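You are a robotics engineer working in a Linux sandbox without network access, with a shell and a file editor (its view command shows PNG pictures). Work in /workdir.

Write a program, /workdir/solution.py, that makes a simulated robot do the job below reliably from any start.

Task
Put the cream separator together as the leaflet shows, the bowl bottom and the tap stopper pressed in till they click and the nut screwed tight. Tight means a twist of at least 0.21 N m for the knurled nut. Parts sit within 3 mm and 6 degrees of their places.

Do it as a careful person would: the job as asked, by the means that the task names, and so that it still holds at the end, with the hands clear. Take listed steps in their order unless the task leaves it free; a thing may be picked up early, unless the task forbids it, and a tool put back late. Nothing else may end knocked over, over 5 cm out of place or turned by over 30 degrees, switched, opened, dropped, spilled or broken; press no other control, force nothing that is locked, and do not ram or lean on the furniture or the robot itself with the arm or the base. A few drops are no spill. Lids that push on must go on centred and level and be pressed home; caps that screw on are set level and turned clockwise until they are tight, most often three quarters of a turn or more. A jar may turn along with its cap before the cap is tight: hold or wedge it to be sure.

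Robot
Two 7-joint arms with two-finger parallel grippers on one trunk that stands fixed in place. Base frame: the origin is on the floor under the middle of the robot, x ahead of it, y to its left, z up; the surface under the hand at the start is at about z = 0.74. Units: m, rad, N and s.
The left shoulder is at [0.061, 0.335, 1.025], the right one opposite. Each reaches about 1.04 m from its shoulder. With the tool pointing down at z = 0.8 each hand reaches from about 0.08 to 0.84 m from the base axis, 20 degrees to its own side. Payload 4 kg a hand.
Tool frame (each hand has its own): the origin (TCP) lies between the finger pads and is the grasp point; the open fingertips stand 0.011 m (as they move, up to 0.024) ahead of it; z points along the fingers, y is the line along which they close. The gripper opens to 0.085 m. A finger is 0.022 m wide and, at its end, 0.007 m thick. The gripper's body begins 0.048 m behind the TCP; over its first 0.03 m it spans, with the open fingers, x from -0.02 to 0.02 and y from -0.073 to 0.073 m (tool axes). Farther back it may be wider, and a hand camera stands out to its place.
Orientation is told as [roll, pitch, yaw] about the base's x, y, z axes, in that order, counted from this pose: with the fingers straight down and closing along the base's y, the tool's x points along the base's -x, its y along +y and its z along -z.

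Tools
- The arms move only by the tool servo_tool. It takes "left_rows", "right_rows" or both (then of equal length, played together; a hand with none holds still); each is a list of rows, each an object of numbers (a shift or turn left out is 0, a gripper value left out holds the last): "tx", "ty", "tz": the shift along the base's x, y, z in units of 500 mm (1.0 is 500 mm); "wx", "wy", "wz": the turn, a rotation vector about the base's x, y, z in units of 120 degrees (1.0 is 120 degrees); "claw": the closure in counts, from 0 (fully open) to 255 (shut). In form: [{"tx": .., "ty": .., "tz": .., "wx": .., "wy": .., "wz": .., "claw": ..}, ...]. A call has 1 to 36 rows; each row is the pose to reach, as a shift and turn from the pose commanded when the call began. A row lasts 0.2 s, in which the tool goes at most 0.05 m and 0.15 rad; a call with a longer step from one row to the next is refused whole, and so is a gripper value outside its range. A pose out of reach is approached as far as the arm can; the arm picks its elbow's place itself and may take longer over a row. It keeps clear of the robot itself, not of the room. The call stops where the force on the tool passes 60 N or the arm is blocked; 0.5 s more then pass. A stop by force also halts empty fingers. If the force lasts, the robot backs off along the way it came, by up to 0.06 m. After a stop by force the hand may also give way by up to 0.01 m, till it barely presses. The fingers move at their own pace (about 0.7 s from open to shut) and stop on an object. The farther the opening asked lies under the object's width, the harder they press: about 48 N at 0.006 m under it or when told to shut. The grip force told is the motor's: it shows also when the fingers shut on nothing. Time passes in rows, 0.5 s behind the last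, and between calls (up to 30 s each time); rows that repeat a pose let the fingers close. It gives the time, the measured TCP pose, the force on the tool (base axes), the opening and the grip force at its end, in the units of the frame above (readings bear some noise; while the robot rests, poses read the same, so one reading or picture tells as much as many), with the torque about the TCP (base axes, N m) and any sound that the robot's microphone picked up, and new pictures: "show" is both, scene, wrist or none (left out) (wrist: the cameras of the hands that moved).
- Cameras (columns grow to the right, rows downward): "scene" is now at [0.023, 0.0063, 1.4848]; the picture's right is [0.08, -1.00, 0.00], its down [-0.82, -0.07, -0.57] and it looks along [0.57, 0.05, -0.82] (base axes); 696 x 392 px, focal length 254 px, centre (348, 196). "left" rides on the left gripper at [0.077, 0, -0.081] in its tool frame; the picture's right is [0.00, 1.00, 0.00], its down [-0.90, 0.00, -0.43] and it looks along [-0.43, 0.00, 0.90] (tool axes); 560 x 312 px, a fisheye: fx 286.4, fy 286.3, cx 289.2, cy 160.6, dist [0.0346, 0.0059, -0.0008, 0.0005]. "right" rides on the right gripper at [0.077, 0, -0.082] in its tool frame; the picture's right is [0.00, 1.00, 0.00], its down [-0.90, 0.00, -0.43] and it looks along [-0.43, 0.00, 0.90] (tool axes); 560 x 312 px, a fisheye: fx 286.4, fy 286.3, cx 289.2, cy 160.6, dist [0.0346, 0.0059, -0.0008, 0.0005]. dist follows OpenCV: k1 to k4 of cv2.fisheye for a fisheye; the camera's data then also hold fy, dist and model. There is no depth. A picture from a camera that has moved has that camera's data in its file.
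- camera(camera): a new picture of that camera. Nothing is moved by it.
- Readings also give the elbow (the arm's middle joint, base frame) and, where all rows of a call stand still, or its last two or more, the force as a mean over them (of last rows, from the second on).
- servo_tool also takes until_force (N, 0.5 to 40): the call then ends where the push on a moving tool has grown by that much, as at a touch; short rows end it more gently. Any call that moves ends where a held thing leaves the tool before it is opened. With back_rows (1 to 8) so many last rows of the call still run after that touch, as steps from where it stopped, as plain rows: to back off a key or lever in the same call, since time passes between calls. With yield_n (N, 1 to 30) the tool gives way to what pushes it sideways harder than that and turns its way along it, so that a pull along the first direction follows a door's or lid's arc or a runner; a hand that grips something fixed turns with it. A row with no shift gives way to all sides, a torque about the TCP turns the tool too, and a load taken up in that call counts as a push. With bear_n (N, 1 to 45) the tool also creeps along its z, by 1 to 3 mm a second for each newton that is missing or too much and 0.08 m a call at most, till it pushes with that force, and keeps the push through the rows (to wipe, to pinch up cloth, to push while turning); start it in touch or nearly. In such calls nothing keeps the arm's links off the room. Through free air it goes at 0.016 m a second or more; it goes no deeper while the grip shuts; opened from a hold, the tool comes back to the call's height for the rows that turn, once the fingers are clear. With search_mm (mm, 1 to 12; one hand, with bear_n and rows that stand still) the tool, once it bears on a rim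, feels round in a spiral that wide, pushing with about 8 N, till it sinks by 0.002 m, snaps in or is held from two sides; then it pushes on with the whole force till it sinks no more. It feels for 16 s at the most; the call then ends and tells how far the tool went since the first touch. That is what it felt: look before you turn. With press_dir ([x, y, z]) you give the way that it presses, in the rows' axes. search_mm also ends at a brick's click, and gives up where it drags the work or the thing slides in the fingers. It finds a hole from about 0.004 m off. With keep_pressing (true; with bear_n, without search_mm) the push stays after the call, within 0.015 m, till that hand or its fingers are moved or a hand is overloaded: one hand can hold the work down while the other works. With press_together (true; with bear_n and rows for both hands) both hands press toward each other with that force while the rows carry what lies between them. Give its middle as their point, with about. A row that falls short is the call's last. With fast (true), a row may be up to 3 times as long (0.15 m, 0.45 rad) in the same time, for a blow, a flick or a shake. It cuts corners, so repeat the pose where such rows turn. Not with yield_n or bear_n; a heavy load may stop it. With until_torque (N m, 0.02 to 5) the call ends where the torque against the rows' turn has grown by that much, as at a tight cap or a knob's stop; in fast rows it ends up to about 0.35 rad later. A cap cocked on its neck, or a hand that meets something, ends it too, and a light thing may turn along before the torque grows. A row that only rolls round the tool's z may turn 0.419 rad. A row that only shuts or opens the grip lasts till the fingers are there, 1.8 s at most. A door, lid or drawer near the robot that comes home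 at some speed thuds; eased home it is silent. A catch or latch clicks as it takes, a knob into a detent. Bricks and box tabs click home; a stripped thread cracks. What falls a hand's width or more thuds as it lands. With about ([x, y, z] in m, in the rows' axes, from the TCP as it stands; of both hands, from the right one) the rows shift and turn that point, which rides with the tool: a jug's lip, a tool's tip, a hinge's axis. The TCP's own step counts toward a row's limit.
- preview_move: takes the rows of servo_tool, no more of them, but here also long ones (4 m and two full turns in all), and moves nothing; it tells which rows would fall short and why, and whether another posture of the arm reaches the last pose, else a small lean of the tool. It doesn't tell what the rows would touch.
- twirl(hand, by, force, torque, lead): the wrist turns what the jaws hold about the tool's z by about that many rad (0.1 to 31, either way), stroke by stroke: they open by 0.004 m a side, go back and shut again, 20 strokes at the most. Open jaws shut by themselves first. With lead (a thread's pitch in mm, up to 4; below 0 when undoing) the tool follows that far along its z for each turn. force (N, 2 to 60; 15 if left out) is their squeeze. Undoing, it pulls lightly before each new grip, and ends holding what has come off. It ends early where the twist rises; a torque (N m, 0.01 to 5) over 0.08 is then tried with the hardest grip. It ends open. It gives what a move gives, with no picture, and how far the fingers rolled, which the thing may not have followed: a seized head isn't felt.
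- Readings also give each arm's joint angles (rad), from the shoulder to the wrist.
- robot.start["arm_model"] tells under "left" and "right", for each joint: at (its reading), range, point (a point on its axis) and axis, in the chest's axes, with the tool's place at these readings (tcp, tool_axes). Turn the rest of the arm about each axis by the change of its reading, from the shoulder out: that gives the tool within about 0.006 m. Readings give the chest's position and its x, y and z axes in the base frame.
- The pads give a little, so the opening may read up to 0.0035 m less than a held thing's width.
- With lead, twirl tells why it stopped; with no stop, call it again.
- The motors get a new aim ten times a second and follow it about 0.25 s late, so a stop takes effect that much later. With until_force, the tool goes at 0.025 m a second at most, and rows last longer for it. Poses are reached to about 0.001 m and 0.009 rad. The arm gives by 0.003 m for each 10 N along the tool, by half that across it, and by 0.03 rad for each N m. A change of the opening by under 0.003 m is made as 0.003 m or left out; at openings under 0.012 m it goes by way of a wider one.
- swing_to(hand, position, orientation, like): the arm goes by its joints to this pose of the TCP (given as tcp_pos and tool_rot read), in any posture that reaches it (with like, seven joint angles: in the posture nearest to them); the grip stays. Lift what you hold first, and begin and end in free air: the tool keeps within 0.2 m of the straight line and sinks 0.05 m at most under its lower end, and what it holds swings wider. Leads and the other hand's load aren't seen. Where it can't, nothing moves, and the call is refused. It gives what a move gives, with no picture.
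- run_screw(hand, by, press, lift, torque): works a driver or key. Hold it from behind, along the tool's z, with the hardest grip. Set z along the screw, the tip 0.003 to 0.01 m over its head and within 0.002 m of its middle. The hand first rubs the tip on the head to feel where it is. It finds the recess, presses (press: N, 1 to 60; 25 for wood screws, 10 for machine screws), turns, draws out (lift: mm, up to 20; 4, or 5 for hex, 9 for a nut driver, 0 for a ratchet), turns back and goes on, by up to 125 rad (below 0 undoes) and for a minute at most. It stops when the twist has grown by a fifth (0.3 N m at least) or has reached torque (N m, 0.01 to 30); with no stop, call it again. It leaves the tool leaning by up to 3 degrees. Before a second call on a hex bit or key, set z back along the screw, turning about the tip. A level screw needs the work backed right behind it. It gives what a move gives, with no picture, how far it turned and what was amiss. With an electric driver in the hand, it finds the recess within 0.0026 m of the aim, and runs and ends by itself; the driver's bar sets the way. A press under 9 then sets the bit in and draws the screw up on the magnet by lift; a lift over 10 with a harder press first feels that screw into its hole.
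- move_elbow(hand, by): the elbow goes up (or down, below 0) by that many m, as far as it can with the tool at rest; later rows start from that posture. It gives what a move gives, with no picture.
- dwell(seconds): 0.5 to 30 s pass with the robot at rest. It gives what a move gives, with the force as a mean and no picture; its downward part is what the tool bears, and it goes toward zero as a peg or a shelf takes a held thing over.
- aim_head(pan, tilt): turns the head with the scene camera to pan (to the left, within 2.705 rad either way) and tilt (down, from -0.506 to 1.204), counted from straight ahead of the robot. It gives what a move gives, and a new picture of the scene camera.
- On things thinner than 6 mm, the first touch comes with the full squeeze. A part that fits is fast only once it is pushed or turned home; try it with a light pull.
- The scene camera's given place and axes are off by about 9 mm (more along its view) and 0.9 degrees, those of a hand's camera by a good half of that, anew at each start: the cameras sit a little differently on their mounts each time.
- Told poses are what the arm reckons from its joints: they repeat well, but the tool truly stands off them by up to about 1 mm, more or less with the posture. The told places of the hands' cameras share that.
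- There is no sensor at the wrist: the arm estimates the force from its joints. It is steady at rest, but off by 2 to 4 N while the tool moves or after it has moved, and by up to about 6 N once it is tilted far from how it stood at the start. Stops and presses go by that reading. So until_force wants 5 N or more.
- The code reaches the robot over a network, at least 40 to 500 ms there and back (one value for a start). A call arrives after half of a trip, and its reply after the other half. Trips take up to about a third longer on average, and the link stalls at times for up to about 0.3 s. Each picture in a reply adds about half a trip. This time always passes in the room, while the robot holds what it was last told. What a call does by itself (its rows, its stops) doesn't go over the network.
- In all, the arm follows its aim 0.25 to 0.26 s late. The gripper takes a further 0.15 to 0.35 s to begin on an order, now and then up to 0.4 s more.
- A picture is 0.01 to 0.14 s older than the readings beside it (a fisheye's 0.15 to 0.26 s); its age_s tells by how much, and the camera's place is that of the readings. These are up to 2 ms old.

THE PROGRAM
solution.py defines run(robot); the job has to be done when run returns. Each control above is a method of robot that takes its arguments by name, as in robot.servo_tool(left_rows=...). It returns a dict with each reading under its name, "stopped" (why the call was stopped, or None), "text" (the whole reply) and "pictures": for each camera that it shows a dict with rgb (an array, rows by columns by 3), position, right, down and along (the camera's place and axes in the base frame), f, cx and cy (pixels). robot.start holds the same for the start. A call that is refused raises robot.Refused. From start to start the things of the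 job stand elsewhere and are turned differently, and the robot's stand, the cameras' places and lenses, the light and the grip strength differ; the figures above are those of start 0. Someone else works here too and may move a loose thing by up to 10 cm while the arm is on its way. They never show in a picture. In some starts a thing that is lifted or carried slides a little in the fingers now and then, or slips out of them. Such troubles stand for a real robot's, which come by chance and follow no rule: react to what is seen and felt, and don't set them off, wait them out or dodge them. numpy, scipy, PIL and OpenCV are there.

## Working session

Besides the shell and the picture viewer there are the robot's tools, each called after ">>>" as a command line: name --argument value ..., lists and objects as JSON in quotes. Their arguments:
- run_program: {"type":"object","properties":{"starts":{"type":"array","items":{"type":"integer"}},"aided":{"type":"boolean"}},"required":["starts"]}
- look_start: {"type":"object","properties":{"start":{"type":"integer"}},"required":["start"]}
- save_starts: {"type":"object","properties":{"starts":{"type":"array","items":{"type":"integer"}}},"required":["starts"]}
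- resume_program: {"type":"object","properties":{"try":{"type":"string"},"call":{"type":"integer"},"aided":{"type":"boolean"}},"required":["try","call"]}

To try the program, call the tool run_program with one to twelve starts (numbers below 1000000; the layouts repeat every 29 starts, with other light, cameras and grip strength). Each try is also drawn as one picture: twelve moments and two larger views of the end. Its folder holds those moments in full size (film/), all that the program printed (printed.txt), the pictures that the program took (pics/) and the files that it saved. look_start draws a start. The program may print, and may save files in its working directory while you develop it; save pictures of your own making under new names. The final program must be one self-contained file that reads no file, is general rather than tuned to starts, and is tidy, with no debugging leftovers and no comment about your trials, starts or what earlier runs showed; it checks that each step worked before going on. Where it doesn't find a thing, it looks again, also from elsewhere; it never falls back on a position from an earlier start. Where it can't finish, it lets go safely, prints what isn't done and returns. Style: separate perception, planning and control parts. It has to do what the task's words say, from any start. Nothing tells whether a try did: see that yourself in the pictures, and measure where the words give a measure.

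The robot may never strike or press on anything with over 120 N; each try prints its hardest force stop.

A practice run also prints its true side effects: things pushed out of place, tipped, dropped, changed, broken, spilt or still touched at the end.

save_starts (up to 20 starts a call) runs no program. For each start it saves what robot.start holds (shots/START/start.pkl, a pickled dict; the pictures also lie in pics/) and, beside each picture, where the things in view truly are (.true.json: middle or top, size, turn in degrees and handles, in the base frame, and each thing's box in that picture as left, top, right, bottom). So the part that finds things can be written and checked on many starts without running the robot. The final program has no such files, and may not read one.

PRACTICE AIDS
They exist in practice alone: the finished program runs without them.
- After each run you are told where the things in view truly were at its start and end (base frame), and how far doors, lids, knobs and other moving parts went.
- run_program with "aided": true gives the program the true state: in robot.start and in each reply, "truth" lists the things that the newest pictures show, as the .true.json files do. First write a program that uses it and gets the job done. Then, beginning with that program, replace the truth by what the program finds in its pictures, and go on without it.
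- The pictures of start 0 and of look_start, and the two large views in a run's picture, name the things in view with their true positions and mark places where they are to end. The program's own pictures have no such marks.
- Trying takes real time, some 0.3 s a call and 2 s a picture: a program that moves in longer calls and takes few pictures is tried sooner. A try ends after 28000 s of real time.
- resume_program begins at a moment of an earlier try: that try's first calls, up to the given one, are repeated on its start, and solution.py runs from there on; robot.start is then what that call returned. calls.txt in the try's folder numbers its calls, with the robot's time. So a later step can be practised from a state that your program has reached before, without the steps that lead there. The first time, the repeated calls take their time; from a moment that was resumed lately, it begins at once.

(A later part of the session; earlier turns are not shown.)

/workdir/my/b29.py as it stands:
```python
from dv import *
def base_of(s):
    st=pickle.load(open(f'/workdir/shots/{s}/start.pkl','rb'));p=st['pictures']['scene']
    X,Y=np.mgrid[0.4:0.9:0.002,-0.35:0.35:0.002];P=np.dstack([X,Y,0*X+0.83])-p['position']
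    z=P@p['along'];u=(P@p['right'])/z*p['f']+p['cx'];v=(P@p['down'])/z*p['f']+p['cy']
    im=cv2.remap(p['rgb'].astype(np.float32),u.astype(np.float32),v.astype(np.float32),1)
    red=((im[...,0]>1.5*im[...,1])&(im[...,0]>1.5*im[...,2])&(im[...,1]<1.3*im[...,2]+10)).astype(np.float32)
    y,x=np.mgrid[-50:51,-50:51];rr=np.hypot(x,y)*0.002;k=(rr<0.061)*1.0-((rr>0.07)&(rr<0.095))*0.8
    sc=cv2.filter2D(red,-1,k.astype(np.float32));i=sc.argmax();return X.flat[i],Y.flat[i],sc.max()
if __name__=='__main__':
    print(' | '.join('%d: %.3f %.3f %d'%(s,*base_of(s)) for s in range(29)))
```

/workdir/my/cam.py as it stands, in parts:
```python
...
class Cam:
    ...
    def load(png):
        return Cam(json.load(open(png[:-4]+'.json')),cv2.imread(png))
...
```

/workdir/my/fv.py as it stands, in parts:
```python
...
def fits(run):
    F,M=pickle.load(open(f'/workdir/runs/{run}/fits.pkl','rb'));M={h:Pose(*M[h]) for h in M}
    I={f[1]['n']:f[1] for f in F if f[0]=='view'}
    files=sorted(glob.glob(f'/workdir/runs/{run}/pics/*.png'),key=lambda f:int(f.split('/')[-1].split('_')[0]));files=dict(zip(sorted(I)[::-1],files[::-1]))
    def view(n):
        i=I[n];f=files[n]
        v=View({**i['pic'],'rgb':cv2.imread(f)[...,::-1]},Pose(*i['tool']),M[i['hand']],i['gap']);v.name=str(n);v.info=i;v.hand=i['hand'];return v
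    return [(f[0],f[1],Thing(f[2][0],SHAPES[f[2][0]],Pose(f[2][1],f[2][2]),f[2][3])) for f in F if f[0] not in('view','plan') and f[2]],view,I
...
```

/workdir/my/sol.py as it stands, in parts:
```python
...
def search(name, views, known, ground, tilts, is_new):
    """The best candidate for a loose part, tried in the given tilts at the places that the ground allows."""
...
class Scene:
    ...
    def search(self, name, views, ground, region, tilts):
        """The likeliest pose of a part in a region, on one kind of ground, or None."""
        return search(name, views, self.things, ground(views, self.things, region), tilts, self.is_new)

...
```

>>> run_program --starts '[13,15,16,17,18,19,20,21]' --aided true

```text
start 13: the program ran to its end; ended at 1134 s after 610 calls; force stops 0; side effects: none; picture: runs/019_start13/film.png
truly, at the start (base frame, m): rubber ring middle [0.571, -0.485, 0.762], turned -90.0 degrees; milk distributor middle [0.709, -0.048, 0.765], turned -23.0 degrees; cone disc middle [0.395, -0.305, 0.77], turned -90.0 degrees; cone disc middle [0.395, -0.395, 0.77], turned -90.0 degrees; cone disc middle [0.395, -0.485, 0.77], turned -90.0 degrees; cone disc middle [0.483, -0.305, 0.77], turned -90.0 degrees; cone disc middle [0.483, -0.395, 0.77], turned -90.0 degrees; cone disc middle [0.483, -0.485, 0.77], turned -90.0 degrees; necked disc middle [0.571, -0.395, 0.776], turned -90.0 degrees; bowl hood middle [0.708, -0.274, 0.777], turned -44.0 degrees; skim milk spout middle [0.724, 0.072, 0.774], turned -175.0 degrees; cream spout middle [0.473, 0.132, 0.758], turned -2.0 degrees; float chamber middle [0.46, 0.362, 0.76], turned 91.0 degrees; milk tank middle [0.737, 0.294, 0.786], turned -118.0 degrees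; milk float middle [0.379, -0.172, 0.752], turned 163.0 degrees; bowl bottom middle [0.562, -0.575, 0.762], turned 6.0 degrees
truly, at the end (base frame, m): skim milk spout middle [0.576, -0.065, 0.865], turned -91.0 degrees; cream spout middle [0.555, -0.093, 0.91], turned -89.0 degrees; float chamber middle [0.575, -0.099, 0.941], turned 73.0 degrees; milk tank middle [0.576, -0.1, 1.0], turned -115.0 degrees; tap stopper middle [0.576, -0.1, 1.017], turned -176.0 degrees; drying board middle [0.527, -0.395, 0.76], turned -90.0 degrees
Step 2: the tap stopper is not where it was.
The separator is assembled.

start 15: the program ran to its end; ended at 502 s after 165 calls; force stops 0; side effects: none; picture: runs/019_start15/film.png
truly, at the start (base frame, m): rubber ring middle [0.603, -0.378, 0.762], turned -92.0 degrees; milk distributor middle [0.688, -0.485, 0.765], turned 19.0 degrees; cone disc middle [0.434, -0.192, 0.77], turned -92.0 degrees; cone disc middle [0.431, -0.282, 0.77], turned -92.0 degrees; cone disc middle [0.427, -0.371, 0.77], turned -92.0 degrees; cone disc middle [0.522, -0.195, 0.77], turned -92.0 degrees; cone disc middle [0.519, -0.285, 0.77], turned -92.0 degrees; cone disc middle [0.515, -0.375, 0.77], turned -92.0 degrees; necked disc middle [0.607, -0.288, 0.776], turned -92.0 degrees; bowl hood middle [0.621, -0.203, 0.781], turned -7.0 degrees; skim milk spout middle [0.78, 0.2, 0.774], turned 106.0 degrees; cream spout middle [0.491, 0.178, 0.758], turned -28.0 degrees; float chamber middle [0.473, 0.374, 0.76], turned 70.0 degrees; milk tank middle [0.693, 0.449, 0.786], turned -171.0 degrees; milk float middle [0.463, -0.053, 0.752], turned 133.0 degrees; bowl bottom middle [0.716, -0.062, 0.762], turned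 81.0 degrees
truly, at the end (base frame, m): rubber ring middle [0.603, -0.378, 0.762], turned -92.0 degrees; milk distributor middle [0.688, -0.485, 0.765], turned 19.0 degrees; cone disc middle [0.434, -0.192, 0.77], turned -92.0 degrees; cone disc middle [0.431, -0.282, 0.77], turned -92.0 degrees; cone disc middle [0.427, -0.371, 0.77], turned -92.0 degrees; cone disc middle [0.522, -0.195, 0.77], turned -92.0 degrees; cone disc middle [0.519, -0.285, 0.77], turned -92.0 degrees; cone disc middle [0.515, -0.375, 0.77], turned -92.0 degrees; necked disc middle [0.607, -0.288, 0.776], turned -92.0 degrees; bowl hood middle [0.621, -0.203, 0.781], turned -7.0 degrees; skim milk spout middle [0.78, 0.2, 0.774], turned 106.0 degrees; cream spout middle [0.491, 0.178, 0.758], turned -28.0 degrees; float chamber middle [0.473, 0.374, 0.76], turned 70.0 degrees; milk tank middle [0.693, 0.449, 0.786], turned -171.0 degrees; milk float middle [0.463, -0.053, 0.752], turned 133.0 degrees; bowl bottom middle [0.716, -0.062, 0.762], turned 81.0 degrees
Step 1: no grip on the bowl bottom has room.
Step 1: no grip on the bowl bottom has room.
Step 1: no grip on the bowl bottom has room.
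Step 1: no grip on the bowl bottom has room.
Step 1: no grip on the bowl bottom has room.
Step 1: no grip on the bowl bottom has room.
Step 1: no grip on the bowl bottom has room.
Step 1: no grip on the bowl bottom has room.
Step 1: no grip on the bowl bottom has room.
Step 1: no grip on the bowl bottom has room.
Step 1: no grip on the bowl bottom has room.
Step 1: no grip on the bowl bottom has room.
Step 1: no grip on the bowl bottom has room.
Step 1: no grip on the bowl bottom has room.
FAILED bowl bottom
Not mounted: bowl bottom, rubber ring, milk distributor, cone disc, cone disc, cone disc, cone disc, cone disc, cone disc, necked disc, bowl hood, knurled nut, skim milk spout, cream spout, float chamber, milk float, milk tank, tap stopper.

start 16: the program ran to its end; ended at 1918 s after 1048 calls; force stops 0; side effects: none; picture: runs/019_start16/film.png
truly, at the start (base frame, m): rubber ring middle [0.571, -0.285, 0.762], turned -90.0 degrees; milk distributor middle [0.621, -0.055, 0.773], turned -76.0 degrees; cone disc middle [0.395, -0.105, 0.77], turned -90.0 degrees; cone disc middle [0.395, -0.195, 0.77], turned -90.0 degrees; cone disc middle [0.395, -0.285, 0.77], turned -90.0 degrees; cone disc middle [0.483, -0.105, 0.77], turned -90.0 degrees; cone disc middle [0.483, -0.195, 0.77], turned -90.0 degrees; cone disc middle [0.483, -0.285, 0.77], turned -90.0 degrees; necked disc middle [0.571, -0.195, 0.776], turned -90.0 degrees; bowl hood middle [0.723, -0.319, 0.776], turned 93.0 degrees; skim milk spout middle [0.747, 0.152, 0.774], turned 99.0 degrees; cream spout middle [0.497, 0.277, 0.758], turned -36.0 degrees; float chamber middle [0.511, 0.494, 0.76], turned -115.0 degrees; milk tank middle [0.744, 0.389, 0.786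], turned 71.0 degrees; milk float middle [0.404, 0.092, 0.752], turned 7.0 degrees; bowl bottom middle [0.469, -0.014, 0.762], turned -179.0 degrees
truly, at the end (base frame, m): skim milk spout middle [0.575, 0.134, 0.865], turned -90.0 degrees; cream spout middle [0.555, 0.107, 0.91], turned -89.0 degrees; float chamber middle [0.574, 0.1, 0.941], turned -162.0 degrees; milk tank middle [0.744, 0.389, 0.786], turned 71.0 degrees; milk float middle [0.477, 0.408, 0.752], turned -94.0 degrees; tap stopper middle [0.415, -0.384, 0.75], turned -94.0 degrees
Step 1: the arm was stopped on its way.
Step 1: the bowl bottom is not where it was.
Step 11: the bowl hood is not where it was.
Step 16: the milk float slipped out of the fingers.
Step 16: the milk float slipped out of the fingers.
FAILED milk float
Not mounted: milk float, milk tank, tap stopper.

start 17: the program ran to its end; ended at 1498 s after 768 calls; force stops 0; side effects: none; picture: runs/019_start17/film.png
truly, at the start (base frame, m): rubber ring middle [0.581, -0.456, 0.762], turned -89.0 degrees; milk distributor middle [0.695, -0.206, 0.77], turned 79.0 degrees; cone disc middle [0.403, -0.279, 0.77], turned -89.0 degrees; cone disc middle [0.404, -0.369, 0.77], turned -89.0 degrees; cone disc middle [0.405, -0.459, 0.77], turned -89.0 degrees; cone disc middle [0.491, -0.277, 0.77], turned -89.0 degrees; cone disc middle [0.492, -0.367, 0.77], turned -89.0 degrees; cone disc middle [0.493, -0.457, 0.77], turned -89.0 degrees; necked disc middle [0.58, -0.366, 0.776], turned -89.0 degrees; bowl hood middle [0.677, -0.447, 0.781], turned -89.0 degrees; skim milk spout middle [0.748, 0.1, 0.774], turned -178.0 degrees; cream spout middle [0.447, 0.105, 0.758], turned 26.0 degrees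; float chamber middle [0.434, 0.315, 0.76], turned 160.0 degrees; milk tank middle [0.661, 0.376, 0.786], turned 107.0 degrees; milk float middle [0.401, -0.079, 0.752], turned 115.0 degrees; bowl bottom middle [0.704, -0.072, 0.762], turned 63.0 degrees
truly, at the end (base frame, m): skim milk spout middle [0.575, -0.015, 0.865], turned -90.0 degrees; cream spout middle [0.554, -0.043, 0.91], turned -90.0 degrees; float chamber middle [0.576, -0.05, 0.941], turned 136.0 degrees; milk tank middle [0.575, -0.05, 1.0], turned 91.0 degrees; tap stopper middle [0.575, -0.05, 1.017], turned -65.0 degrees; drying board middle [0.537, -0.367, 0.76], turned -89.0 degrees
Step 1: the milk distributor is not where it was.
Step 1: the bowl bottom is not where it was.
Step 1: the milk distributor is not where it was.
Step 1: the bowl bottom is not where it was.
The separator is assembled.

start 18: the program ran to its end; ended at 1251 s after 591 calls; force stops 0; side effects: none; picture: runs/019_start18/film.png
truly, at the start (base frame, m): rubber ring middle [0.616, -0.342, 0.762], turned -88.0 degrees; milk distributor middle [0.768, -0.394, 0.765], turned 81.0 degrees; cone disc middle [0.432, -0.169, 0.77], turned -88.0 degrees; cone disc middle [0.436, -0.259, 0.77], turned -88.0 degrees; cone disc middle [0.44, -0.349, 0.77], turned -88.0 degrees; cone disc middle [0.52, -0.166, 0.77], turned -88.0 degrees; cone disc middle [0.524, -0.256, 0.77], turned -88.0 degrees; cone disc middle [0.528, -0.346, 0.77], turned -88.0 degrees; necked disc middle [0.612, -0.252, 0.776], turned -88.0 degrees; bowl hood middle [0.7, -0.248, 0.781], turned -88.0 degrees; skim milk spout middle [0.72, 0.2, 0.774], turned -6.0 degrees; cream spout middle [0.459, 0.185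, 0.758], turned 7.0 degrees; float chamber middle [0.52, 0.405, 0.76], turned -117.0 degrees; milk tank middle [0.794, 0.423, 0.786], turned 9.0 degrees; milk float middle [0.508, -0.068, 0.752], turned 177.0 degrees; bowl bottom middle [0.82, -0.023, 0.762], turned -88.0 degrees
truly, at the end (base frame, m): skim milk spout middle [0.625, 0.084, 0.865], turned -90.0 degrees; cream spout middle [0.604, 0.057, 0.91], turned -90.0 degrees; float chamber middle [0.626, 0.051, 0.941], turned -146.0 degrees; milk tank middle [0.626, 0.05, 1.0], turned -15.0 degrees; tap stopper middle [0.626, 0.05, 1.017], turned 85.0 degrees
The separator is assembled.

start 19: the program ran to its end; ended at 1458 s after 655 calls; force stops 0; side effects: none; picture: runs/019_start19/film.png
truly, at the start (base frame, m): rubber ring middle [0.571, -0.335, 0.762], turned -90.0 degrees; milk distributor middle [0.581, -0.15, 0.775], turned 57.0 degrees; cone disc middle [0.395, -0.155, 0.77], turned -90.0 degrees; cone disc middle [0.395, -0.245, 0.77], turned -90.0 degrees; cone disc middle [0.395, -0.335, 0.77], turned -90.0 degrees; cone disc middle [0.483, -0.155, 0.77], turned -90.0 degrees; cone disc middle [0.483, -0.245, 0.77], turned -90.0 degrees; cone disc middle [0.483, -0.335, 0.77], turned -90.0 degrees; necked disc middle [0.571, -0.245, 0.776], turned -90.0 degrees; bowl hood middle [0.653, -0.469, 0.771], turned -161.0 degrees; skim milk spout middle [0.726, 0.098, 0.774], turned 59.0 degrees; cream spout middle [0.405, 0.212, 0.758], turned 125.0 degrees; float chamber middle [0.504, 0.425, 0.76], turned -34.0 degrees; milk tank middle [0.763, 0.4, 0.786], turned 92.0 degrees; milk float middle [0.507, -0.053, 0.752], turned -17.0 degrees; bowl bottom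 middle [0.775, -0.328, 0.762], turned 0.0 degrees
truly, at the end (base frame, m): skim milk spout middle [0.575, 0.084, 0.865], turned -90.0 degrees; cream spout middle [0.555, 0.058, 0.91], turned -91.0 degrees; float chamber middle [0.577, 0.051, 0.941], turned -112.0 degrees; milk tank middle [0.577, 0.051, 1.0], turned 37.0 degrees; tap stopper middle [0.577, 0.051, 1.017], turned 70.0 degrees
Step 15: the float chamber is not where it was.
Step 18: no grip on the tap stopper has room.
Step 18: no grip on the tap stopper has room.
Step 18: no grip on the tap stopper has room.
Step 18: no grip on the tap stopper has room.
The separator is assembled.

start 20: the program ran to its end; ended at 2115 s after 1011 calls; force stops 0; side effects: none; picture: runs/019_start20/film.png
truly, at the start (base frame, m): rubber ring middle [0.568, -0.315, 0.762], turned -98.0 degrees; milk distributor middle [0.565, -0.445, 0.765], turned -66.0 degrees; cone disc middle [0.417, -0.113, 0.77], turned -98.0 degrees; cone disc middle [0.405, -0.203, 0.77], turned -98.0 degrees; cone disc middle [0.393, -0.292, 0.77], turned -98.0 degrees; cone disc middle [0.504, -0.125, 0.77], turned -98.0 degrees; cone disc middle [0.492, -0.214, 0.77], turned -98.0 degrees; cone disc middle [0.48, -0.303, 0.77], turned -98.0 degrees; necked disc middle [0.58, -0.226, 0.776], turned -98.0 degrees; bowl hood middle [0.71, -0.127, 0.778], turned 154.0 degrees; skim milk spout middle [0.674, 0.218, 0.774], turned 176.0 degrees; cream spout middle [0.449, 0.231, 0.758], turned 17.0 degrees; float chamber middle [0.463, 0.483, 0.76], turned 105.0 degrees; milk tank middle [0.677, 0.46, 0.786], turned 48.0 degrees; milk float middle [0.413, 0.074, 0.752], turned -119.0 degrees; bowl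 bottom middle [0.726, 0.025, 0.762], turned -136.0 degrees
truly, at the end (base frame, m): skim milk spout middle [0.596, 0.077, 0.865], turned -127.0 degrees; cream spout middle [0.557, 0.057, 0.911], turned -104.0 degrees; float chamber middle [0.576, 0.049, 0.944], turned 58.0 degrees; milk tank middle [0.575, 0.056, 1.002], turned -19.0 degrees; tap stopper middle [0.59, -0.086, 0.755], turned 81.0 degrees
Step 1: the bowl bottom is not where it was.
Step 1: the bowl bottom is not where it was.
Step 1: the bowl bottom is not where it was.
Step 1: the bowl bottom is not where it was.
Step 1: the bowl bottom is not where it was.
Step 17: the milk tank does not sit right.
Step 17: the milk tank caught on its way down.
Step 17: the milk tank does not sit right.
Step 17: the milk tank caught on its way down.
Step 17: the milk tank caught on its way down.
Step 17: the milk tank caught on its way down.
Step 17: the arm was stopped on its way.
Step 16: the milk float does not sit right.
Step 16: the milk float does not sit right.
Step 16: the arm was stopped on its way.
Step 17: the milk tank does not sit right.
Step 17: the milk tank caught on its way down.
FAILED milk tank
Not mounted: milk tank, tap stopper.

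start 21: the program ran to its end; ended at 920 s after 520 calls; force stops 0; side effects: none; picture: runs/019_start21/film.png
truly, at the start (base frame, m): rubber ring middle [0.621, -0.435, 0.762], turned -90.0 degrees; milk distributor middle [0.544, -0.571, 0.765], turned -140.0 degrees; cone disc middle [0.445, -0.255, 0.77], turned -90.0 degrees; cone disc middle [0.445, -0.345, 0.77], turned -90.0 degrees; cone disc middle [0.445, -0.435, 0.77], turned -90.0 degrees; cone disc middle [0.533, -0.255, 0.77], turned -90.0 degrees; cone disc middle [0.533, -0.345, 0.77], turned -90.0 degrees; cone disc middle [0.533, -0.435, 0.77], turned -90.0 degrees; necked disc middle [0.621, -0.345, 0.776], turned -90.0 degrees; bowl hood middle [0.627, -0.221, 0.781], turned 102.0 degrees; skim milk spout middle [0.791, 0.089, 0.774], turned -5.0 degrees; cream spout middle [0.495, -0.029, 0.758], turned 45.0 degrees; float chamber middle [0.504, 0.341, 0.76], turned 158.0 degrees; milk tank middle [0.827, 0.322, 0.786], turned 159.0 degrees; milk float middle [0.72, -0.07, 0.752], turned -24.0 degrees; bowl bottom middle [0.739, -0.24, 0.767], turned -172.0 degrees
truly, at the end (base frame, m): rubber ring middle [0.625, -0.05, 0.845], turned -68.0 degrees; cone disc middle [0.625, -0.05, 0.863], turned -72.0 degrees; cone disc middle [0.625, -0.05, 0.859], turned -75.0 degrees; cone disc middle [0.625, -0.05, 0.867], turned -61.0 degrees; cone disc middle [0.625, -0.05, 0.875], turned -44.0 degrees; necked disc middle [0.625, -0.05, 0.889], turned -59.0 degrees; bowl hood middle [0.625, -0.051, 0.878], turned 114.0 degrees; skim milk spout middle [0.791, 0.089, 0.774], turned -5.0 degrees; cream spout middle [0.495, -0.029, 0.758], turned 45.0 degrees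; float chamber middle [0.504, 0.341, 0.76], turned 158.0 degrees; milk tank middle [0.827, 0.322, 0.786], turned 159.0 degrees; milk float middle [0.72, -0.07, 0.752], turned -24.0 degrees; bowl bottom middle [0.625, -0.05, 0.877], turned 165.0 degrees; knurled nut middle [0.625, -0.05, 0.919], turned -138.0 degrees; tap stopper middle [0.372, -0.415, 0.75], turned -177.0 degrees; drying board middle [0.577, -0.345, 0.76], turned -90.0 degrees
Step 12: the knurled nut is not fast.
Step 12: the arm was stopped on its way.
Step 12: the knurled nut slipped out of the fingers.
Step 12: the knurled nut is not where it was.
Step 12: the arm was stopped on its way.
Step 12: the arm was stopped on its way.
Step 12: the knurled nut slipped out of the fingers.
Step 12: the arm was stopped on its way.
Step 12: the knurled nut slipped out of the fingers.
Step 12: the arm was stopped on its way.
Step 12: the arm was stopped on its way.
Step 12: the knurled nut slipped out of the fingers.
Step 12: the arm was stopped on its way.
Step 12: the arm was stopped on its way.
FAILED knurled nut
Not mounted: knurled nut, skim milk spout, cream spout, float chamber, milk float, milk tank, tap stopper.
```

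```bash
cd /workdir; sed -i 's/r"\\1\\2 {",l)/r"\\1\\2 {",re.sub(r"stops so far: \\d+, the hardest at \\d+ N|, .press_dir.: \\[.*?\\]","",l))/' my/lg.py; cat > my/sm.py <<'EOF'
# only the unusual steps
import subprocess,sys,re
for run in sys.argv[1:]:
    print('---',run)
    for l in subprocess.run(['python','/workdir/my/lg.py',run],capture_output=True,text=True).stdout.split('\n'):
        l=l.replace(' yaw -0.0','').replace(' yaw 0.0','')
        s=[float(x) for x in re.findall(r'[ ][sh](\d\.\d\d)',l)]
        off=[max(abs(float(x)) for x in m.split()) for m in re.findall(r'\|\[([^\]]+)\]',l)]
        if re.search(r'Step|SLID|P.F|<|False.*False|caught',l) or min(s or [1])<0.45 or max(off or [0])>1.8 or l.startswith('99'): print(l)
EOF
python my/sm.py 019_start13 019_start16 019_start17 019_start18 019_start19
```

```text
--- 019_start13
0@72 PrT c2.6 l82 h0.49 h0.46 |rests 1.6 |[-0.3 0.2 2. ] t0.3 s0.70 |pressed 20: -2.3 True |[-0.2 -0.  0.4] t0.2 s0.77
1@111 PrT c1.3 l-42 |Step 2: the tap stopper is not where it was.@117 PrT c1.4 l-42 h0.63 h0.68 |rests 4.2 |[-0.4 0.4 -0.2] t0.4 s0.66
2@157 PrT c0.5 l10 h0.55 h0.57 |rests -0.7 |[0.2 0.6 0.6] t0.1 s0.44
11@376 PrT c1.6 l-0 h0.81 h0.66 |rests 9.1 |5.6 False |3.3 False |1.6 True |[-0.3 0. -0.6] t0.9 s0.77
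17@528 PrF c2.5 l-90 h0.59 h0.67 |rests -0.7 PrT c3.0 l-66 h0.69 h0.48 |rests 1.5 |[ 0.3 -0.4 0.8] t0.4 s0.70 |pressed 20: 0.8 False |pressed 32: 0.0 True |[-0.2 -0.1 -0.8] t0.5 s0.76
--- 019_start16
0@72 PlT c2.3 l-66 |Step 1: the arm was stopped on its way.@84 |Step 1: the bowl bottom is not where it was.@89 PlT c2.4 l74 h0.49 h0.52 |rests 1.3 |[0.2 0.4 1.1] t0.2 s0.64 |pressed 20: -1.5 True |[0. 0.4 0.6] t0.1 s0.73
10@371 PrT c0.6 l10 |Step 11: the bowl hood is not where it was.@380 PrT c0.7 l10 h0.58 h0.57 |rests 0.1 |[ 0.5 -0.1 0.2] t0.1 s0.76
11@422 PlT c1.6 l-0 h0.79 h0.80 |rests 9.2 |6.3 False |4.7 False |2.2 True |[-0.3 0.3 0. ] t0.5 s0.78
14@500 PlT c0.1 l0 h0.57 h0.53SLID |rests -1.0 |[-0.6 0.3 -0.2] t0.1 s0.68
15@524 PlT c0.3 l-0 <534 left> |Step 16: the milk float slipped out of the fingers.@537 PlF c7.4 l180 h0.67SLID <570 left> |Step 16: the milk float slipped out of the fingers.@571 PlF c7.3 l160 h0.77SLID h0.75 |rests -4.6 PlF c8.0 l160 h0.76SLID h0.73 |rests -4.2 PlF c10.1 l180 h0.72SLID h0.74 |rests 33.3 PlF c9.2 l160 h0.77SLID h0.75 |rests -3.6 PlF c7.7 l180 h0.79SLID h0.74 |rests -4.1 PlF c8.0 l180 h0.66SLID h0.65 |rests -3.6 PlF c8.1 l180 h0.78SLID h0.75 |rests -3.9 PlF c8.1 l160 h0.74SLID h0.76 |rests -3.9 PlF c9.0 l180 h0.62SLID h0.69 |rests -3.0 PlF c7.8 l180 h0.72 h0.73 |rests -3.6 PlF c8.1 l160 h0.76SLID h0.73 |rests -4.0 PlF c9.2 l160 h0.68SLID h0.68 |rests -4.0
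99@1047 |Not mounted: milk float, milk tank, tap stopper.@1048
--- 019_start17
0@72 PlT c3.2 l-82 |Step 1: the milk distributor is not where it was.@84 PlT c5.1 l-82 |Step 1: the bowl bottom is not where it was.@130 PlT c6.8 l-82 |Step 1: the milk distributor is not where it was.@175 PlT c8.3 l-82 |Step 1: the bowl bottom is not where it was.@221 PrF c4.5 l111 h0.44 h0.53 |rests -0.6 PrT c0.3 l0 h0.68 h0.65 |rests 1.0 |[-0.7 0.1 1.6] t0.4 s0.63 |pressed 20: -1.8 False |pressed 32: -3.0 True |[-1.3 -0.3 -0.3] t0.2 s0.71
11@570 PrT c1.6 l-0 h0.80 h0.79 |rests 8.6 |6.4 False |3.5 False |1.6 True |[-1.1 -0.1 -0.4] t1.1 s0.72
14@649 PlT c0.1 l0 h0.58 h0.55 |rests -0.3 |[ 2.1 1. -0.3] t0.4 s0.67
15@673 PrT c0.3 l0 h0.71SLID h0.62 |rests -0.5 |[-1.1 0.3 -0.4] t0.3 s0.68
--- 019_start18
0@72 PlT c2.0 l-82 h0.59SLID h0.69 |rests 1.4 |[-0.  0.6 1. ] t0.0 s0.65 |pressed 20: 0.1 False |pressed 32: -0.9 True |[0. 0.2 0.3] t0.1 s0.72
1@113 PrT c1.4 l-42 h0.65 h0.70SLID |rests 3.7 |[ 0.3 -0.1 0.3] t0.9 s0.76
11@355 PlT c1.6 l0 h0.81 h0.76 |rests 9.5 |7.0 False |4.2 False |2.2 True |[0.1 0.3 0.2] t0.2 s0.75
17@508 PrF c4.0 l-90 h0.63 h0.70 |rests -1.5 PlT c1.9 l58 h0.67 h0.61 |rests 2.1 |[0.5 0.6 0.6] t0.1 s0.79 |pressed 20: 2.3 False |pressed 32: 1.6 True |[ 0.2 0.9 -1.1] t0.4 s0.84
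--- 019_start19
2@143 PrT c0.5 l-0 h0.65 h0.62 |rests -0.1 |[ 0.2 -0.  2.1] t1.1 s0.41 |[ 0.5 -0.  2.1] t0.4 s0.43
11@366 PlT c1.6 l0 h0.84 h0.82 |rests 9.3 |6.3 False |4.1 False |2.2 True |[-0.2 0.1 0. ] t0.5 s0.79
14@446 PlT c0.1 l0 |Step 15: the float chamber is not where it was.@452 PlT c0.2 l-0 h0.55 h0.54 |rests -0.6 |[ 0.9 0.5 -0.3] t0.7 s0.74
17@542 |Step 18: no grip on the tap stopper has room.@550 |Step 18: no grip on the tap stopper has room.@558 |Step 18: no grip on the tap stopper has room.@566 |Step 18: no grip on the tap stopper has room.@573 PlF c6.0 l-40 h0.80 h0.83 |rests 0.8 PlT c1.9 l58 h0.76 h0.61 |rests 1.0 |[-0.2 -0.5 0.2] t1.3 s0.77 |pressed 20: 1.9 False |pressed 32: 1.0 True |[ 1.3 0.3 -0.6] t0.3 s0.78
```

```bash
cd /workdir; python my/sm.py 019_start20 019_start21 | cut -c1-1800; n=$(grep "== step 11" runs/019_start21/log.txt | awk '{print $NF}'); python my/lg.py 019_start21 $n $((n+50))
```

```text
--- 019_start20
0@72 PrT c2.3 l-90 |Step 1: the bowl bottom is not where it was.@84 PlT c2.6 l-90 |Step 1: the bowl bottom is not where it was.@128 PrT c3.5 l-74 |Step 1: the bowl bottom is not where it was.@156 PlT c4.0 l-90 |Step 1: the bowl bottom is not where it was.@183 PrT c4.1 l-90 |Step 1: the bowl bottom is not where it was.@211 PrT c4.0 l90 h0.51 h0.45 |rests 0.8 |[-0.5 -0.3 1.4] t0.1 s0.64 |pressed 20: -1.4 True |[0.3 0.4 0.1] t0.1 s0.76
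2@295 PrT c0.6 l-0 h0.62 h0.61 |rests -0.3 |[-0.2 -0.  1.6] t1.2 s0.34 |[0. 0.1 1.7] t1.3 s0.42
11@522 PlT c1.6 l0 h0.84 h0.81 |rests 8.7 |5.1 False |2.3 False |0.5 True |[0.4 0.1 0.3] t0.2 s0.74
16@648 PlT c0.0 l-0 h0.40SLID h0.43 |rests 1.8 |[2.9 1.4 2.2] t2.8 s0.53 |[3.3 1.4 2.3] t3.0 s0.56 |Step 17: the milk tank does not sit right.@677 PlT c0.0 l-0 h0.16 h0.13 |rests 4.2 |rests 3.8 |Step 17: the milk tank caught on its way down.@706 h0.43SLID |rests -1.0 |[3.2 7.4 3.6] t4.1 s0.54 |[2.9 7.3 3.3] t3.9 s0.48 |Step 17: the milk tank does not sit right.@726 PlT c0.0 l-0 h0.23 h0.22 |rests 13.3 |rests 9.4 |Step 17: the milk tank caught on its way down.@757 h0.25 |rests 10.3 |rests 3.8 |Step 17: the milk tank caught on its way down.@765 h0.27 |rests 3.4 |[ 0.8 -0.1 2.6] t5.0 s0.60 PlT c0.1 l0 h0.46 h0.46 |rests 3.1 |rests 2.4 |Step 17: the milk tank caught on its way down.@813 |Step 17: the arm was stopped on its way.@816 h0.46 |rests -1.8 |[ 1. -0.6 1. ] t5.9 s0.63 |[ 1.5 -0.7 1.2] t6.2 s0.65 |Step 16: the milk float does not sit right.@836 PrT c0.6 l10 h0.58 h0.57 |rests 3.3 |rests 0.4 |[-3.2 -3.6 0.3] t1.7 s0.51 |[-2.3 -4.1 1. ] t4.6 s0.54 |Step 16: the milk float does not sit right.@897 |Step 16: the arm was stopped on its way.@903 PrT c0.6 l10 h0.55 h0.60 |rests 4.5 |rests 0.5 |[-1.1 0.3 -0.4] t2.8 s0.56 PlT c0.2 l-0 h0.49 h0.49 |rests 2.1 |rests -2.0 |[-0.3 2.9 2.4] t3.8 s0.47 |[-0.3 2.8 2.5] t3.9 s0.50 |Step 17: the milk tank does not sit right.@970 PrT c0.1 l12 h0.47 h0.53SLID |rests 10.6 |rests 7.2 |Step 17: the milk tank caught on its way down.@1003
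99@1003 h0.46SLID |rests -4.2 |Not mounted: milk tank, tap stopper.@1011
--- 019_start21
2@139 PrT c0.4 l-0 h0.62 h0.62 |rests 0.1 |[-0.  0.6 1.2] t1.1 s0.42
4@187 PrT c0.5 l-0 h0.65 h0.59SLID |rests 9.0 |[ 0.4 -0. -0.4] t0.1 s0.76
11@354 PrT c7.1 l9 h0.78 h0.67 |rests 9.1 |8.6 False |15.2 False |15.2 False |15.2 False |15.2 False |15.2 False PrT c1.2 l0 h0.79SLID |Step 12: the knurled nut is not fast.@391 |Step 12: the arm was stopped on its way.@395 <396 left> |Step 12: the knurled nut slipped out of the fingers.@397 |Step 12: the knurled nut is not where it was.@418 PrT c1.1 l-0 h0.79 |Step 12: the arm was stopped on its way.@440 |Step 12: the arm was stopped on its way.@443 <444 left> |Step 12: the knurled nut slipped out of the fingers.@445 PrT c1.1 l0 h0.62 |Step 12: the arm was stopped on its way.@466 <467 left> |Step 12: the knurled nut slipped out of the fingers.@468 PrT c1.4 l-0 h0.74 |Step 12: the arm was stopped on its way.@489 |Step 12: the arm was stopped on its way.@492 <493 left> |Step 12: the knurled nut slipped out of the fingers.@494 PrT c1.5 l0 h0.56 |Step 12: the arm was stopped on its way.@514 |Step 12: the arm was stopped on its way.@517
99@517 <518 left> |Not mounted: knurled nut, skim milk spout, cream spout, floa@520
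355 t573 r10 p[752.7 -150.9 866.3] F[1.3 0.4 -1.1] g85.3
  rest milk float True s0.69 p[719.9 -69.1 740. ] d[0.1 0.7 -0. ] t0.0
  rest knurled nut True s0.78 p[796.5 -74.8 740. ] d[0.3 0.7 -0. ] t0.0
  plan knurled nut right finalTrue c7.1 lean9 tilt9/9 drop0 h6.5 1s
358 t580 r7 {until_force: 16.0} p[787.8 -78.1 811.7] F[0.4 -2.2 0.4] g46.0
  rest milk float True s0.62 p[720.2 -69.5 740. ] d[0.3 -0.3 -0. ] t0.0
  rest knurled nut True s0.76 p[796.5 -75. 740. ] d[0. -0.2 0. ] t0.0
361 t583 r4 {until_force: 10.0} p[794.4 -75.8 765.7] F[1.9 -1.4 1.3] g46.0
362 t585 r1 p[794.4 -75.6 766. ] F[1.8 -1.5 1.4] g31.7
363 t586 r3 p[787.6 -79. 810.1] F[1. -1.8 -0.2] g31.7
  held knurled nut s0.78 d[0.1 -0.1 0.1] r[0.2 0.3 -0. ]
366 t591 r11 p[622.5 -51.4 957.8] F[2.6 -0.4 -0.8] g31.7
  held knurled nut s0.67 d[0.1 -0.1 0.1] r[0.2 0.4 -0. ]
369 t593 r1 p[623. -51.2 957.8] F[2. -0.5 -0.2] g31.7
370 t595 r5 {until_force: 8.0} p[622.3 -51.1 943.6] F[0.3 -1.3 -0.2] g30.7 STOP r5 force
##  knurled nut: rests 9.1 mm over its place
371 t596 r3 {bear_n: 8.0} p[622.3 -51.1 943.6] F[-3.5 -2.7 6.6] g30.7
372 t663 twirl right {by: 25, force: 20, torque: 0.35, lead: 1.2} p[621.8 -51. 942.7] F[1.6 -0.4 0.8] g47.3 fingers rolled: 15.708 strokes: 6
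##  twirled: 8.6 False
373 t708 twirl right {by: 25, force: 20, torque: 0.35, lead: 1.2} p[615.4 -56.1 949.6] F[1.9 0.3 2.9] g0.0 STOP the grip shut on nothing fingers rolled: 5.149 strokes: 3 stopped: the grip shut on nothing
##  twirled: 15.2 False
374 t710 twirl right {by: 25, force: 20, torque: 0.35, lead: 1.2} p[615.4 -56.1 949.6] F[1.8 0.4 2.8] g0.0 STOP the jaws are shut, and hold nothing fingers rolled: 0.0 strokes: 0 stopped: the jaws are shut, and hold nothing
##  twirled: 15.2 False
375 t712 twirl right {by: 25, force: 20, torque: 0.35, lead: 1.2} p[615.4 -56.1 949.6] F[1.8 0.4 2.8] g0.0 STOP the jaws are shut, and hold nothing fingers rolled: 0.0 strokes: 0 stopped: the jaws are shut, and hold nothing
##  twirled: 15.2 False
376 t714 twirl right {by: 25, force: 20, torque: 0.35, lead: 1.2} p[615.4 -56.1 949.6] F[1.8 0.3 2.9] g0.0 STOP the jaws are shut, and hold nothing fingers rolled: 0.0 strokes: 0 stopped: the jaws are shut, and hold nothing
##  twirled: 15.2 False
377 t716 twirl right {by: 25, force: 20, torque: 0.35, lead: 1.2} p[615.4 -56.1 949.6] F[1.9 0.3 2.8] g0.0 STOP the jaws are shut, and hold nothing fingers rolled: 0.0 strokes: 0 stopped: the jaws are shut, and hold nothing
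##  twirled: 15.2 False
378 t717 r1 p[614.7 -55.8 949.2] F[2.1 -0.7 1.5] g46.0
379 t719 r3 p[614.5 -56. 994.4] F[1.4 -2.2 -0.2] g46.0
382 t722 r6 p[583.3 -49.5 1057.2] F[0.2 -1.6 -0.1] g85.3
  rest knurled nut True s0.71 p[624.2 -49.2 910.4] d[-0.5 0.4 1.9] t1.8
  plan knurled nut right finalTrue c1.2 lean0 tilt2/0 drop0 h6.5 0s
385 t724 r3 p[624.5 -50.2 980.9] F[0.5 -2.9 1.2] g46.3
  rest knurled nut True s0.75 p[624.8 -49.4 911.8] d[0.5 -0.2 1.4] t0.7
388 t728 r4 {until_force: 10.0} p[624.3 -49.6 936.2] F[1. -0.8 0.5] g46.3
389 t730 r1 p[624.2 -50. 936.6] F[0.8 -0.9 0. ] g31.7
390 t731 r3 p[623.2 -49.6 938.8] F[0.5 -1.8 -0.1] g30.7 STOP r3 the arm was blocked; the commanded pose is now the measured stops so far: 1
391 t732 r2 p[623.3 -49.6 938.8] F[0.6 -1.6 -0.1] g30.7 stops so far: 1
  held knurled nut s0.79 d[1.9 0.3 0.4] r[-0.2 3.3 -0. ] SLID
## Step 12: the knurled nut is not fast.
393 t734 r5 p[623.7 -50.4 939.3] F[6.8  4.4 -17.1] g30.7 stops so far: 1
394 t735 r2 p[623.7 -50.4 939.3] F[6.8  4.2 -16.7] g30.7 stops so far: 1
395 t737 r3 p[622.4 -51.2 943.3] F[3.3 -0.9 0. ] g30.7 STOP r3 the arm was blocked; the commanded pose is now the measured stops so far: 2
## Step 12: the arm was stopped on its way.
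396 t739 r17 p[606.8 58.9 968. ] F[0.7 -1.9 0.7] g24.7 STOP r6 the held thing left the tool; the commanded pose is now the stops so far: 2
397 t740 r2 p[606.5 59.3 968.3] F[0.8 -0.9 0.5] g24.7 stops so far: 2
## Step 12: the knurled nut slipped out of the fingers.
398 t742 r3 p[576.9  7.5 1056.2] F[0.1 -0.3 0.5] g85.3 stops so far: 2
399 t743 r2 p[577.   7.5 1056.2] F[0.2 -0.4 0.5] g85.3 stops so far: 2
401 t745 r5 p[473.3 -14.5 1017. ] F[1. 0.7 2.5] g85.3 stops so far: 2
402 t746 r2 p[473.9 -14.7 1017.2] F[2.4 -0.5 1.2] g85.3 stops so far: 2
404 t748 r9 p[609.5 -92.1 1017.3] F[1.4 0.1 -0.8] g85.3 stops so far: 2
```

```bash
cd /workdir/my; cat > tt.py <<'EOF'
# truth of things over time: tt.py RUN regex from to
import sys,pickle,re,numpy as np
F,M=pickle.load(open(f'/workdir/runs/{sys.argv[1]}/fits.pkl','rb'));last={}
a,b=(int(x) for x in sys.argv[3:5]) if len(sys.argv)>3 else (0,1e9)
for f in F:
    if f[0]=='view' and a<=f[1]['n']<=b:
        o=''
        for x in f[1]['truth'] or []:
            if re.search(sys.argv[2],x['name']):
                v=np.r_[np.array(x['centre'])*1000,x.get('yaw') or 0,x.get('tilt') or 0];L=last.setdefault(x['name'],[])
                if not any(np.abs(v-w).max()<1.01 for w in L[-(6 if 'cone' in x['name'] else 1):]): L.append(v);o+=f" | {x['name'].split()[0]} {x['name'].split()[-1][:3]} {v[0]:.1f} {v[1]:.1f} {v[2]:.1f} y{v[3]:.0f} t{v[4]:.0f}"
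        if o: print(f[1]['n'],o)
EOF
python tt.py 019_start20 'spout|chamber|tank|float' 620 1011; python lg.py 019_start20 648 677; python b29.py 2>&1 | tail -32
```

```text
621  | skim spo 576.0 84.0 865.0 y-90 t0 | cream spo 555.0 57.0 910.0 y-89 t0 | float cha 575.0 49.0 941.0 y61 t0 | milk tan 677.0 460.0 786.0 y48 t0 | milk flo 413.0 74.0 752.0 y-119 t0
636  | milk flo 412.0 74.0 797.0 y-119 t0
639  | milk flo 575.0 50.0 965.0 y-64 t1
645  | milk flo 575.0 50.0 944.0 y-64 t0
659  | milk tan 679.0 467.0 824.0 y51 t5
662  | milk tan 579.0 51.0 1023.0 y18 t2
668  | milk tan 576.0 50.0 1003.0 y17 t6
698  | skim spo 587.0 82.0 865.0 y-109 t0 | cream spo 557.0 57.0 912.0 y-105 t8 | float cha 575.0 48.0 944.0 y52 t8 | milk tan 574.0 54.0 1044.0 y11 t10 | milk flo 575.0 50.0 947.0 y-77 t8
701  | milk tan 575.0 58.0 1021.0 y19 t6
709  | cream spo 556.0 56.0 911.0 y-103 t11 | float cha 575.0 50.0 943.0 y54 t11 | milk flo 575.0 53.0 946.0 y-75 t11
715  | milk tan 576.0 59.0 1004.0 y18 t6
749  | skim spo 585.0 83.0 865.0 y-108 t0 | float cha 573.0 50.0 943.0 y56 t10 | milk tan 570.0 58.0 1040.0 y20 t6 | milk flo 573.0 53.0 946.0 y-73 t10
752  | milk tan 574.0 53.0 1019.0 y15 t4
760  | cream spo 557.0 58.0 912.0 y-100 t5 | float cha 577.0 49.0 944.0 y59 t5 | milk tan 574.0 51.0 1018.0 y15 t6 | milk flo 578.0 52.0 947.0 y-71 t5
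768  | milk tan 637.0 341.0 805.0 y75 t5 | milk flo 576.0 51.0 947.0 y-71 t5
775  | milk tan 637.0 341.0 786.0 y73 t0
805  | milk tan 632.0 345.0 825.0 y71 t4
808  | milk tan 574.0 53.0 1023.0 y90 t1
819  | skim spo 584.0 83.0 865.0 y-105 t0 | cream spo 558.0 55.0 911.0 y-99 t7 | float cha 576.0 47.0 944.0 y60 t7 | milk tan 637.0 345.0 807.0 y59 t2 | milk flo 576.0 50.0 947.0 y-69 t7
826  | milk tan 637.0 344.0 786.0 y60 t0
877  | milk flo 572.0 52.0 992.0 y-70 t7
880  | milk flo 575.0 49.0 965.0 y-111 t1
888  | skim spo 582.0 83.0 865.0 y-102 t0 | cream spo 555.0 55.0 911.0 y-98 t7 | float cha 574.0 49.0 943.0 y63 t7 | milk flo 573.0 48.0 947.0 y-115 t7
923  | milk flo 569.0 49.0 992.0 y-115 t7
926  | milk flo 575.0 49.0 965.0 y-148 t4
934  | cream spo 556.0 55.0 911.0 y-96 t7 | float cha 574.0 49.0 943.0 y67 t7 | milk flo 573.0 51.0 947.0 y-143 t7
950  | milk tan 639.0 338.0 824.0 y56 t5
953  | milk tan 575.0 48.0 1020.0 y-23 t2
961  | skim spo 596.0 77.0 865.0 y-127 t0 | cream spo 555.0 56.0 912.0 y-100 t7 | float cha 574.0 50.0 943.0 y64 t7 | milk tan 575.0 57.0 1002.0 y-22 t7 | milk flo 574.0 50.0 947.0 y-155 t7
995  | cream spo 555.0 55.0 911.0 y-100 t10 | float cha 575.0 51.0 943.0 y63 t10 | milk tan 575.0 54.0 1041.0 y-20 t11 | milk flo 575.0 53.0 946.0 y-156 t10
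998  | milk tan 575.0 49.0 1020.0 y-8 t2
649 t1421 l13 p[631.6 460.6 960.4] F[-0.1 0.4 -0.5] g85.1
  rest milk tank True s0.65 p[676.8 460.8 740. ] d[-1.1 0.2 0. ] t0.0
  plan milk tank left finalTrue c0.0 lean-0 tilt0/0 drop0 h62 0s
652 t1425 l4 p[650.2 543. 871.3] F[-0.6 1.4 -0.3] g18.5
  rest milk tank True s0.60 p[676.7 460.7 740. ] d[-0.1 -0.1 -0. ] t0.0
655 t1429 l4 {until_force: 10.0} p[649.6 542.8 826.1] F[-0.7 -0.9 -0.6] g18.5
656 t1430 l1 p[651. 541.1 829.7] F[-0.1 -1.5 4.9] g3.6
657 t1432 l3 p[649.7 543.1 871.4] F[-0.7 0.5 -3.6] g3.6
  held milk tank s0.40 d[0.8 0.2 2.6] r[1.3 1.1 -0.4] SLID
660 t1440 l23 p[595.8 132.6 1067.1] F[-1.1 0.9 -1.9] g3.6
  held milk tank s0.43 d[0.  0.1 -0. ] r[0.2 0.1 -0.1]
663 t1443 l1 p[595.7 133.1 1066.1] F[-0.6 1.7 -2.7] g3.6
664 t1444 l4 {until_force: 8.0} p[595.7 134.1 1047.2] F[-0.3 0.7 4. ] g3.6
##  milk tank: rests 1.8 mm over its place
665 t1446 l1 p[596.  134. 1046.9] F[-2.  1.2 -0.2] g18.2
666 t1448 l3 p[595.1 133.7 1087.6] F[-1.7 1.5 -0.4] g18.2
669 t1451 l5 p[491.9  51.1 1114.3] F[1.4 0.2 0.4] g85.1
##  milk tank: seen at [2.9 1.4 2.2] tilt 2.8 yaw 0.0 score 0.53
672 t1457 l13 p[575.  59.8 1140.2] F[-2.7 0.3 0.4] g85.1
675 t1463 l19 p[556.9  82.5 1135.9] F[-0.1 1.1 -0.2] g85.1
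##  milk tank: seen at [3.3 1.4 2.3] tilt 3.0 yaw 0.0 score 0.56
## Step 17: the milk tank does not sit right.
0: 0.576 0.000 2261 | 1: 0.666 -0.044 2322 | 2: 0.556 0.108 2257 | 3: 0.658 0.016 2337 | 4: 0.604 0.016 2308 | 5: 0.534 -0.066 2206 | 6: 0.582 -0.034 2246 | 7: 0.574 0.014 2304 | 8: 0.538 0.042 2292 | 9: 0.584 0.032 2288 | 10: 0.516 -0.052 1774 | 11: 0.558 0.056 2283 | 12: 0.676 0.038 2332 | 13: 0.596 -0.104 2073 | 14: 0.704 0.046 2297 | 15: 0.634 -0.002 2261 | 16: 0.572 0.098 2298 | 17: 0.566 -0.058 2273 | 18: 0.644 0.052 2330 | 19: 0.568 0.058 2310 | 20: 0.586 0.046 2281 | 21: 0.640 -0.034 2228 | 22: 0.538 0.056 2283 | 23: 0.620 0.068 2302 | 24: 0.682 0.106 2247 | 25: 0.630 0.096 2340 | 26: 0.636 0.010 2232 | 27: 0.546 0.050 2317 | 28: 0.570 0.036 2307
```

```bash
cd /workdir; ls; ls src my | head -100; wc -l src/*.py; cat build.sh; cat solution.py
```

```text
build.sh
my
pics
runs
shots
solution.py
src
start0
my:
M.npy
__pycache__
a.png
b.png
b29.py
ba.pkl
ba.py
base0.py
bias.py
c.png
cam.py
dbg.py
devrun.py
dv.py
ed.py
fv.py
hd.py
l1
lg.py
lib0.py
lib1.py
mont.py
p2.py
prof
prof.py
refine.py
resume.txt
scenes
sm.py
sol.py
src_v1
survey_dev.py
t1.py
t10.py
t11.py
t12.py
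t13.py
t14.py
t15.py
t2.py
t3.py
t4.py
t5.py
t6.log
t6.py
t7.py
t8.py
t9.log
t9.py
tomo.py
truth.py
tt.py

src:
a_geometry.py
b_shapes.py
c_camera.py
d_search.py
d_tracking.py
e_kinematics.py
f_planning.py
g_control.py
h_job.py
   344 src/a_geometry.py
   113 src/b_shapes.py
   286 src/c_camera.py
   257 src/d_search.py
   153 src/d_tracking.py
   118 src/e_kinematics.py
   467 src/f_planning.py
   114 src/g_control.py
   480 src/h_job.py
  2332 total
#!/bin/sh
cd /workdir; cat src/*.py > my/sol.py
import sys;sys.path.insert(0,'/workdir/my')
import devrun
def run(robot): devrun.run(robot)
```

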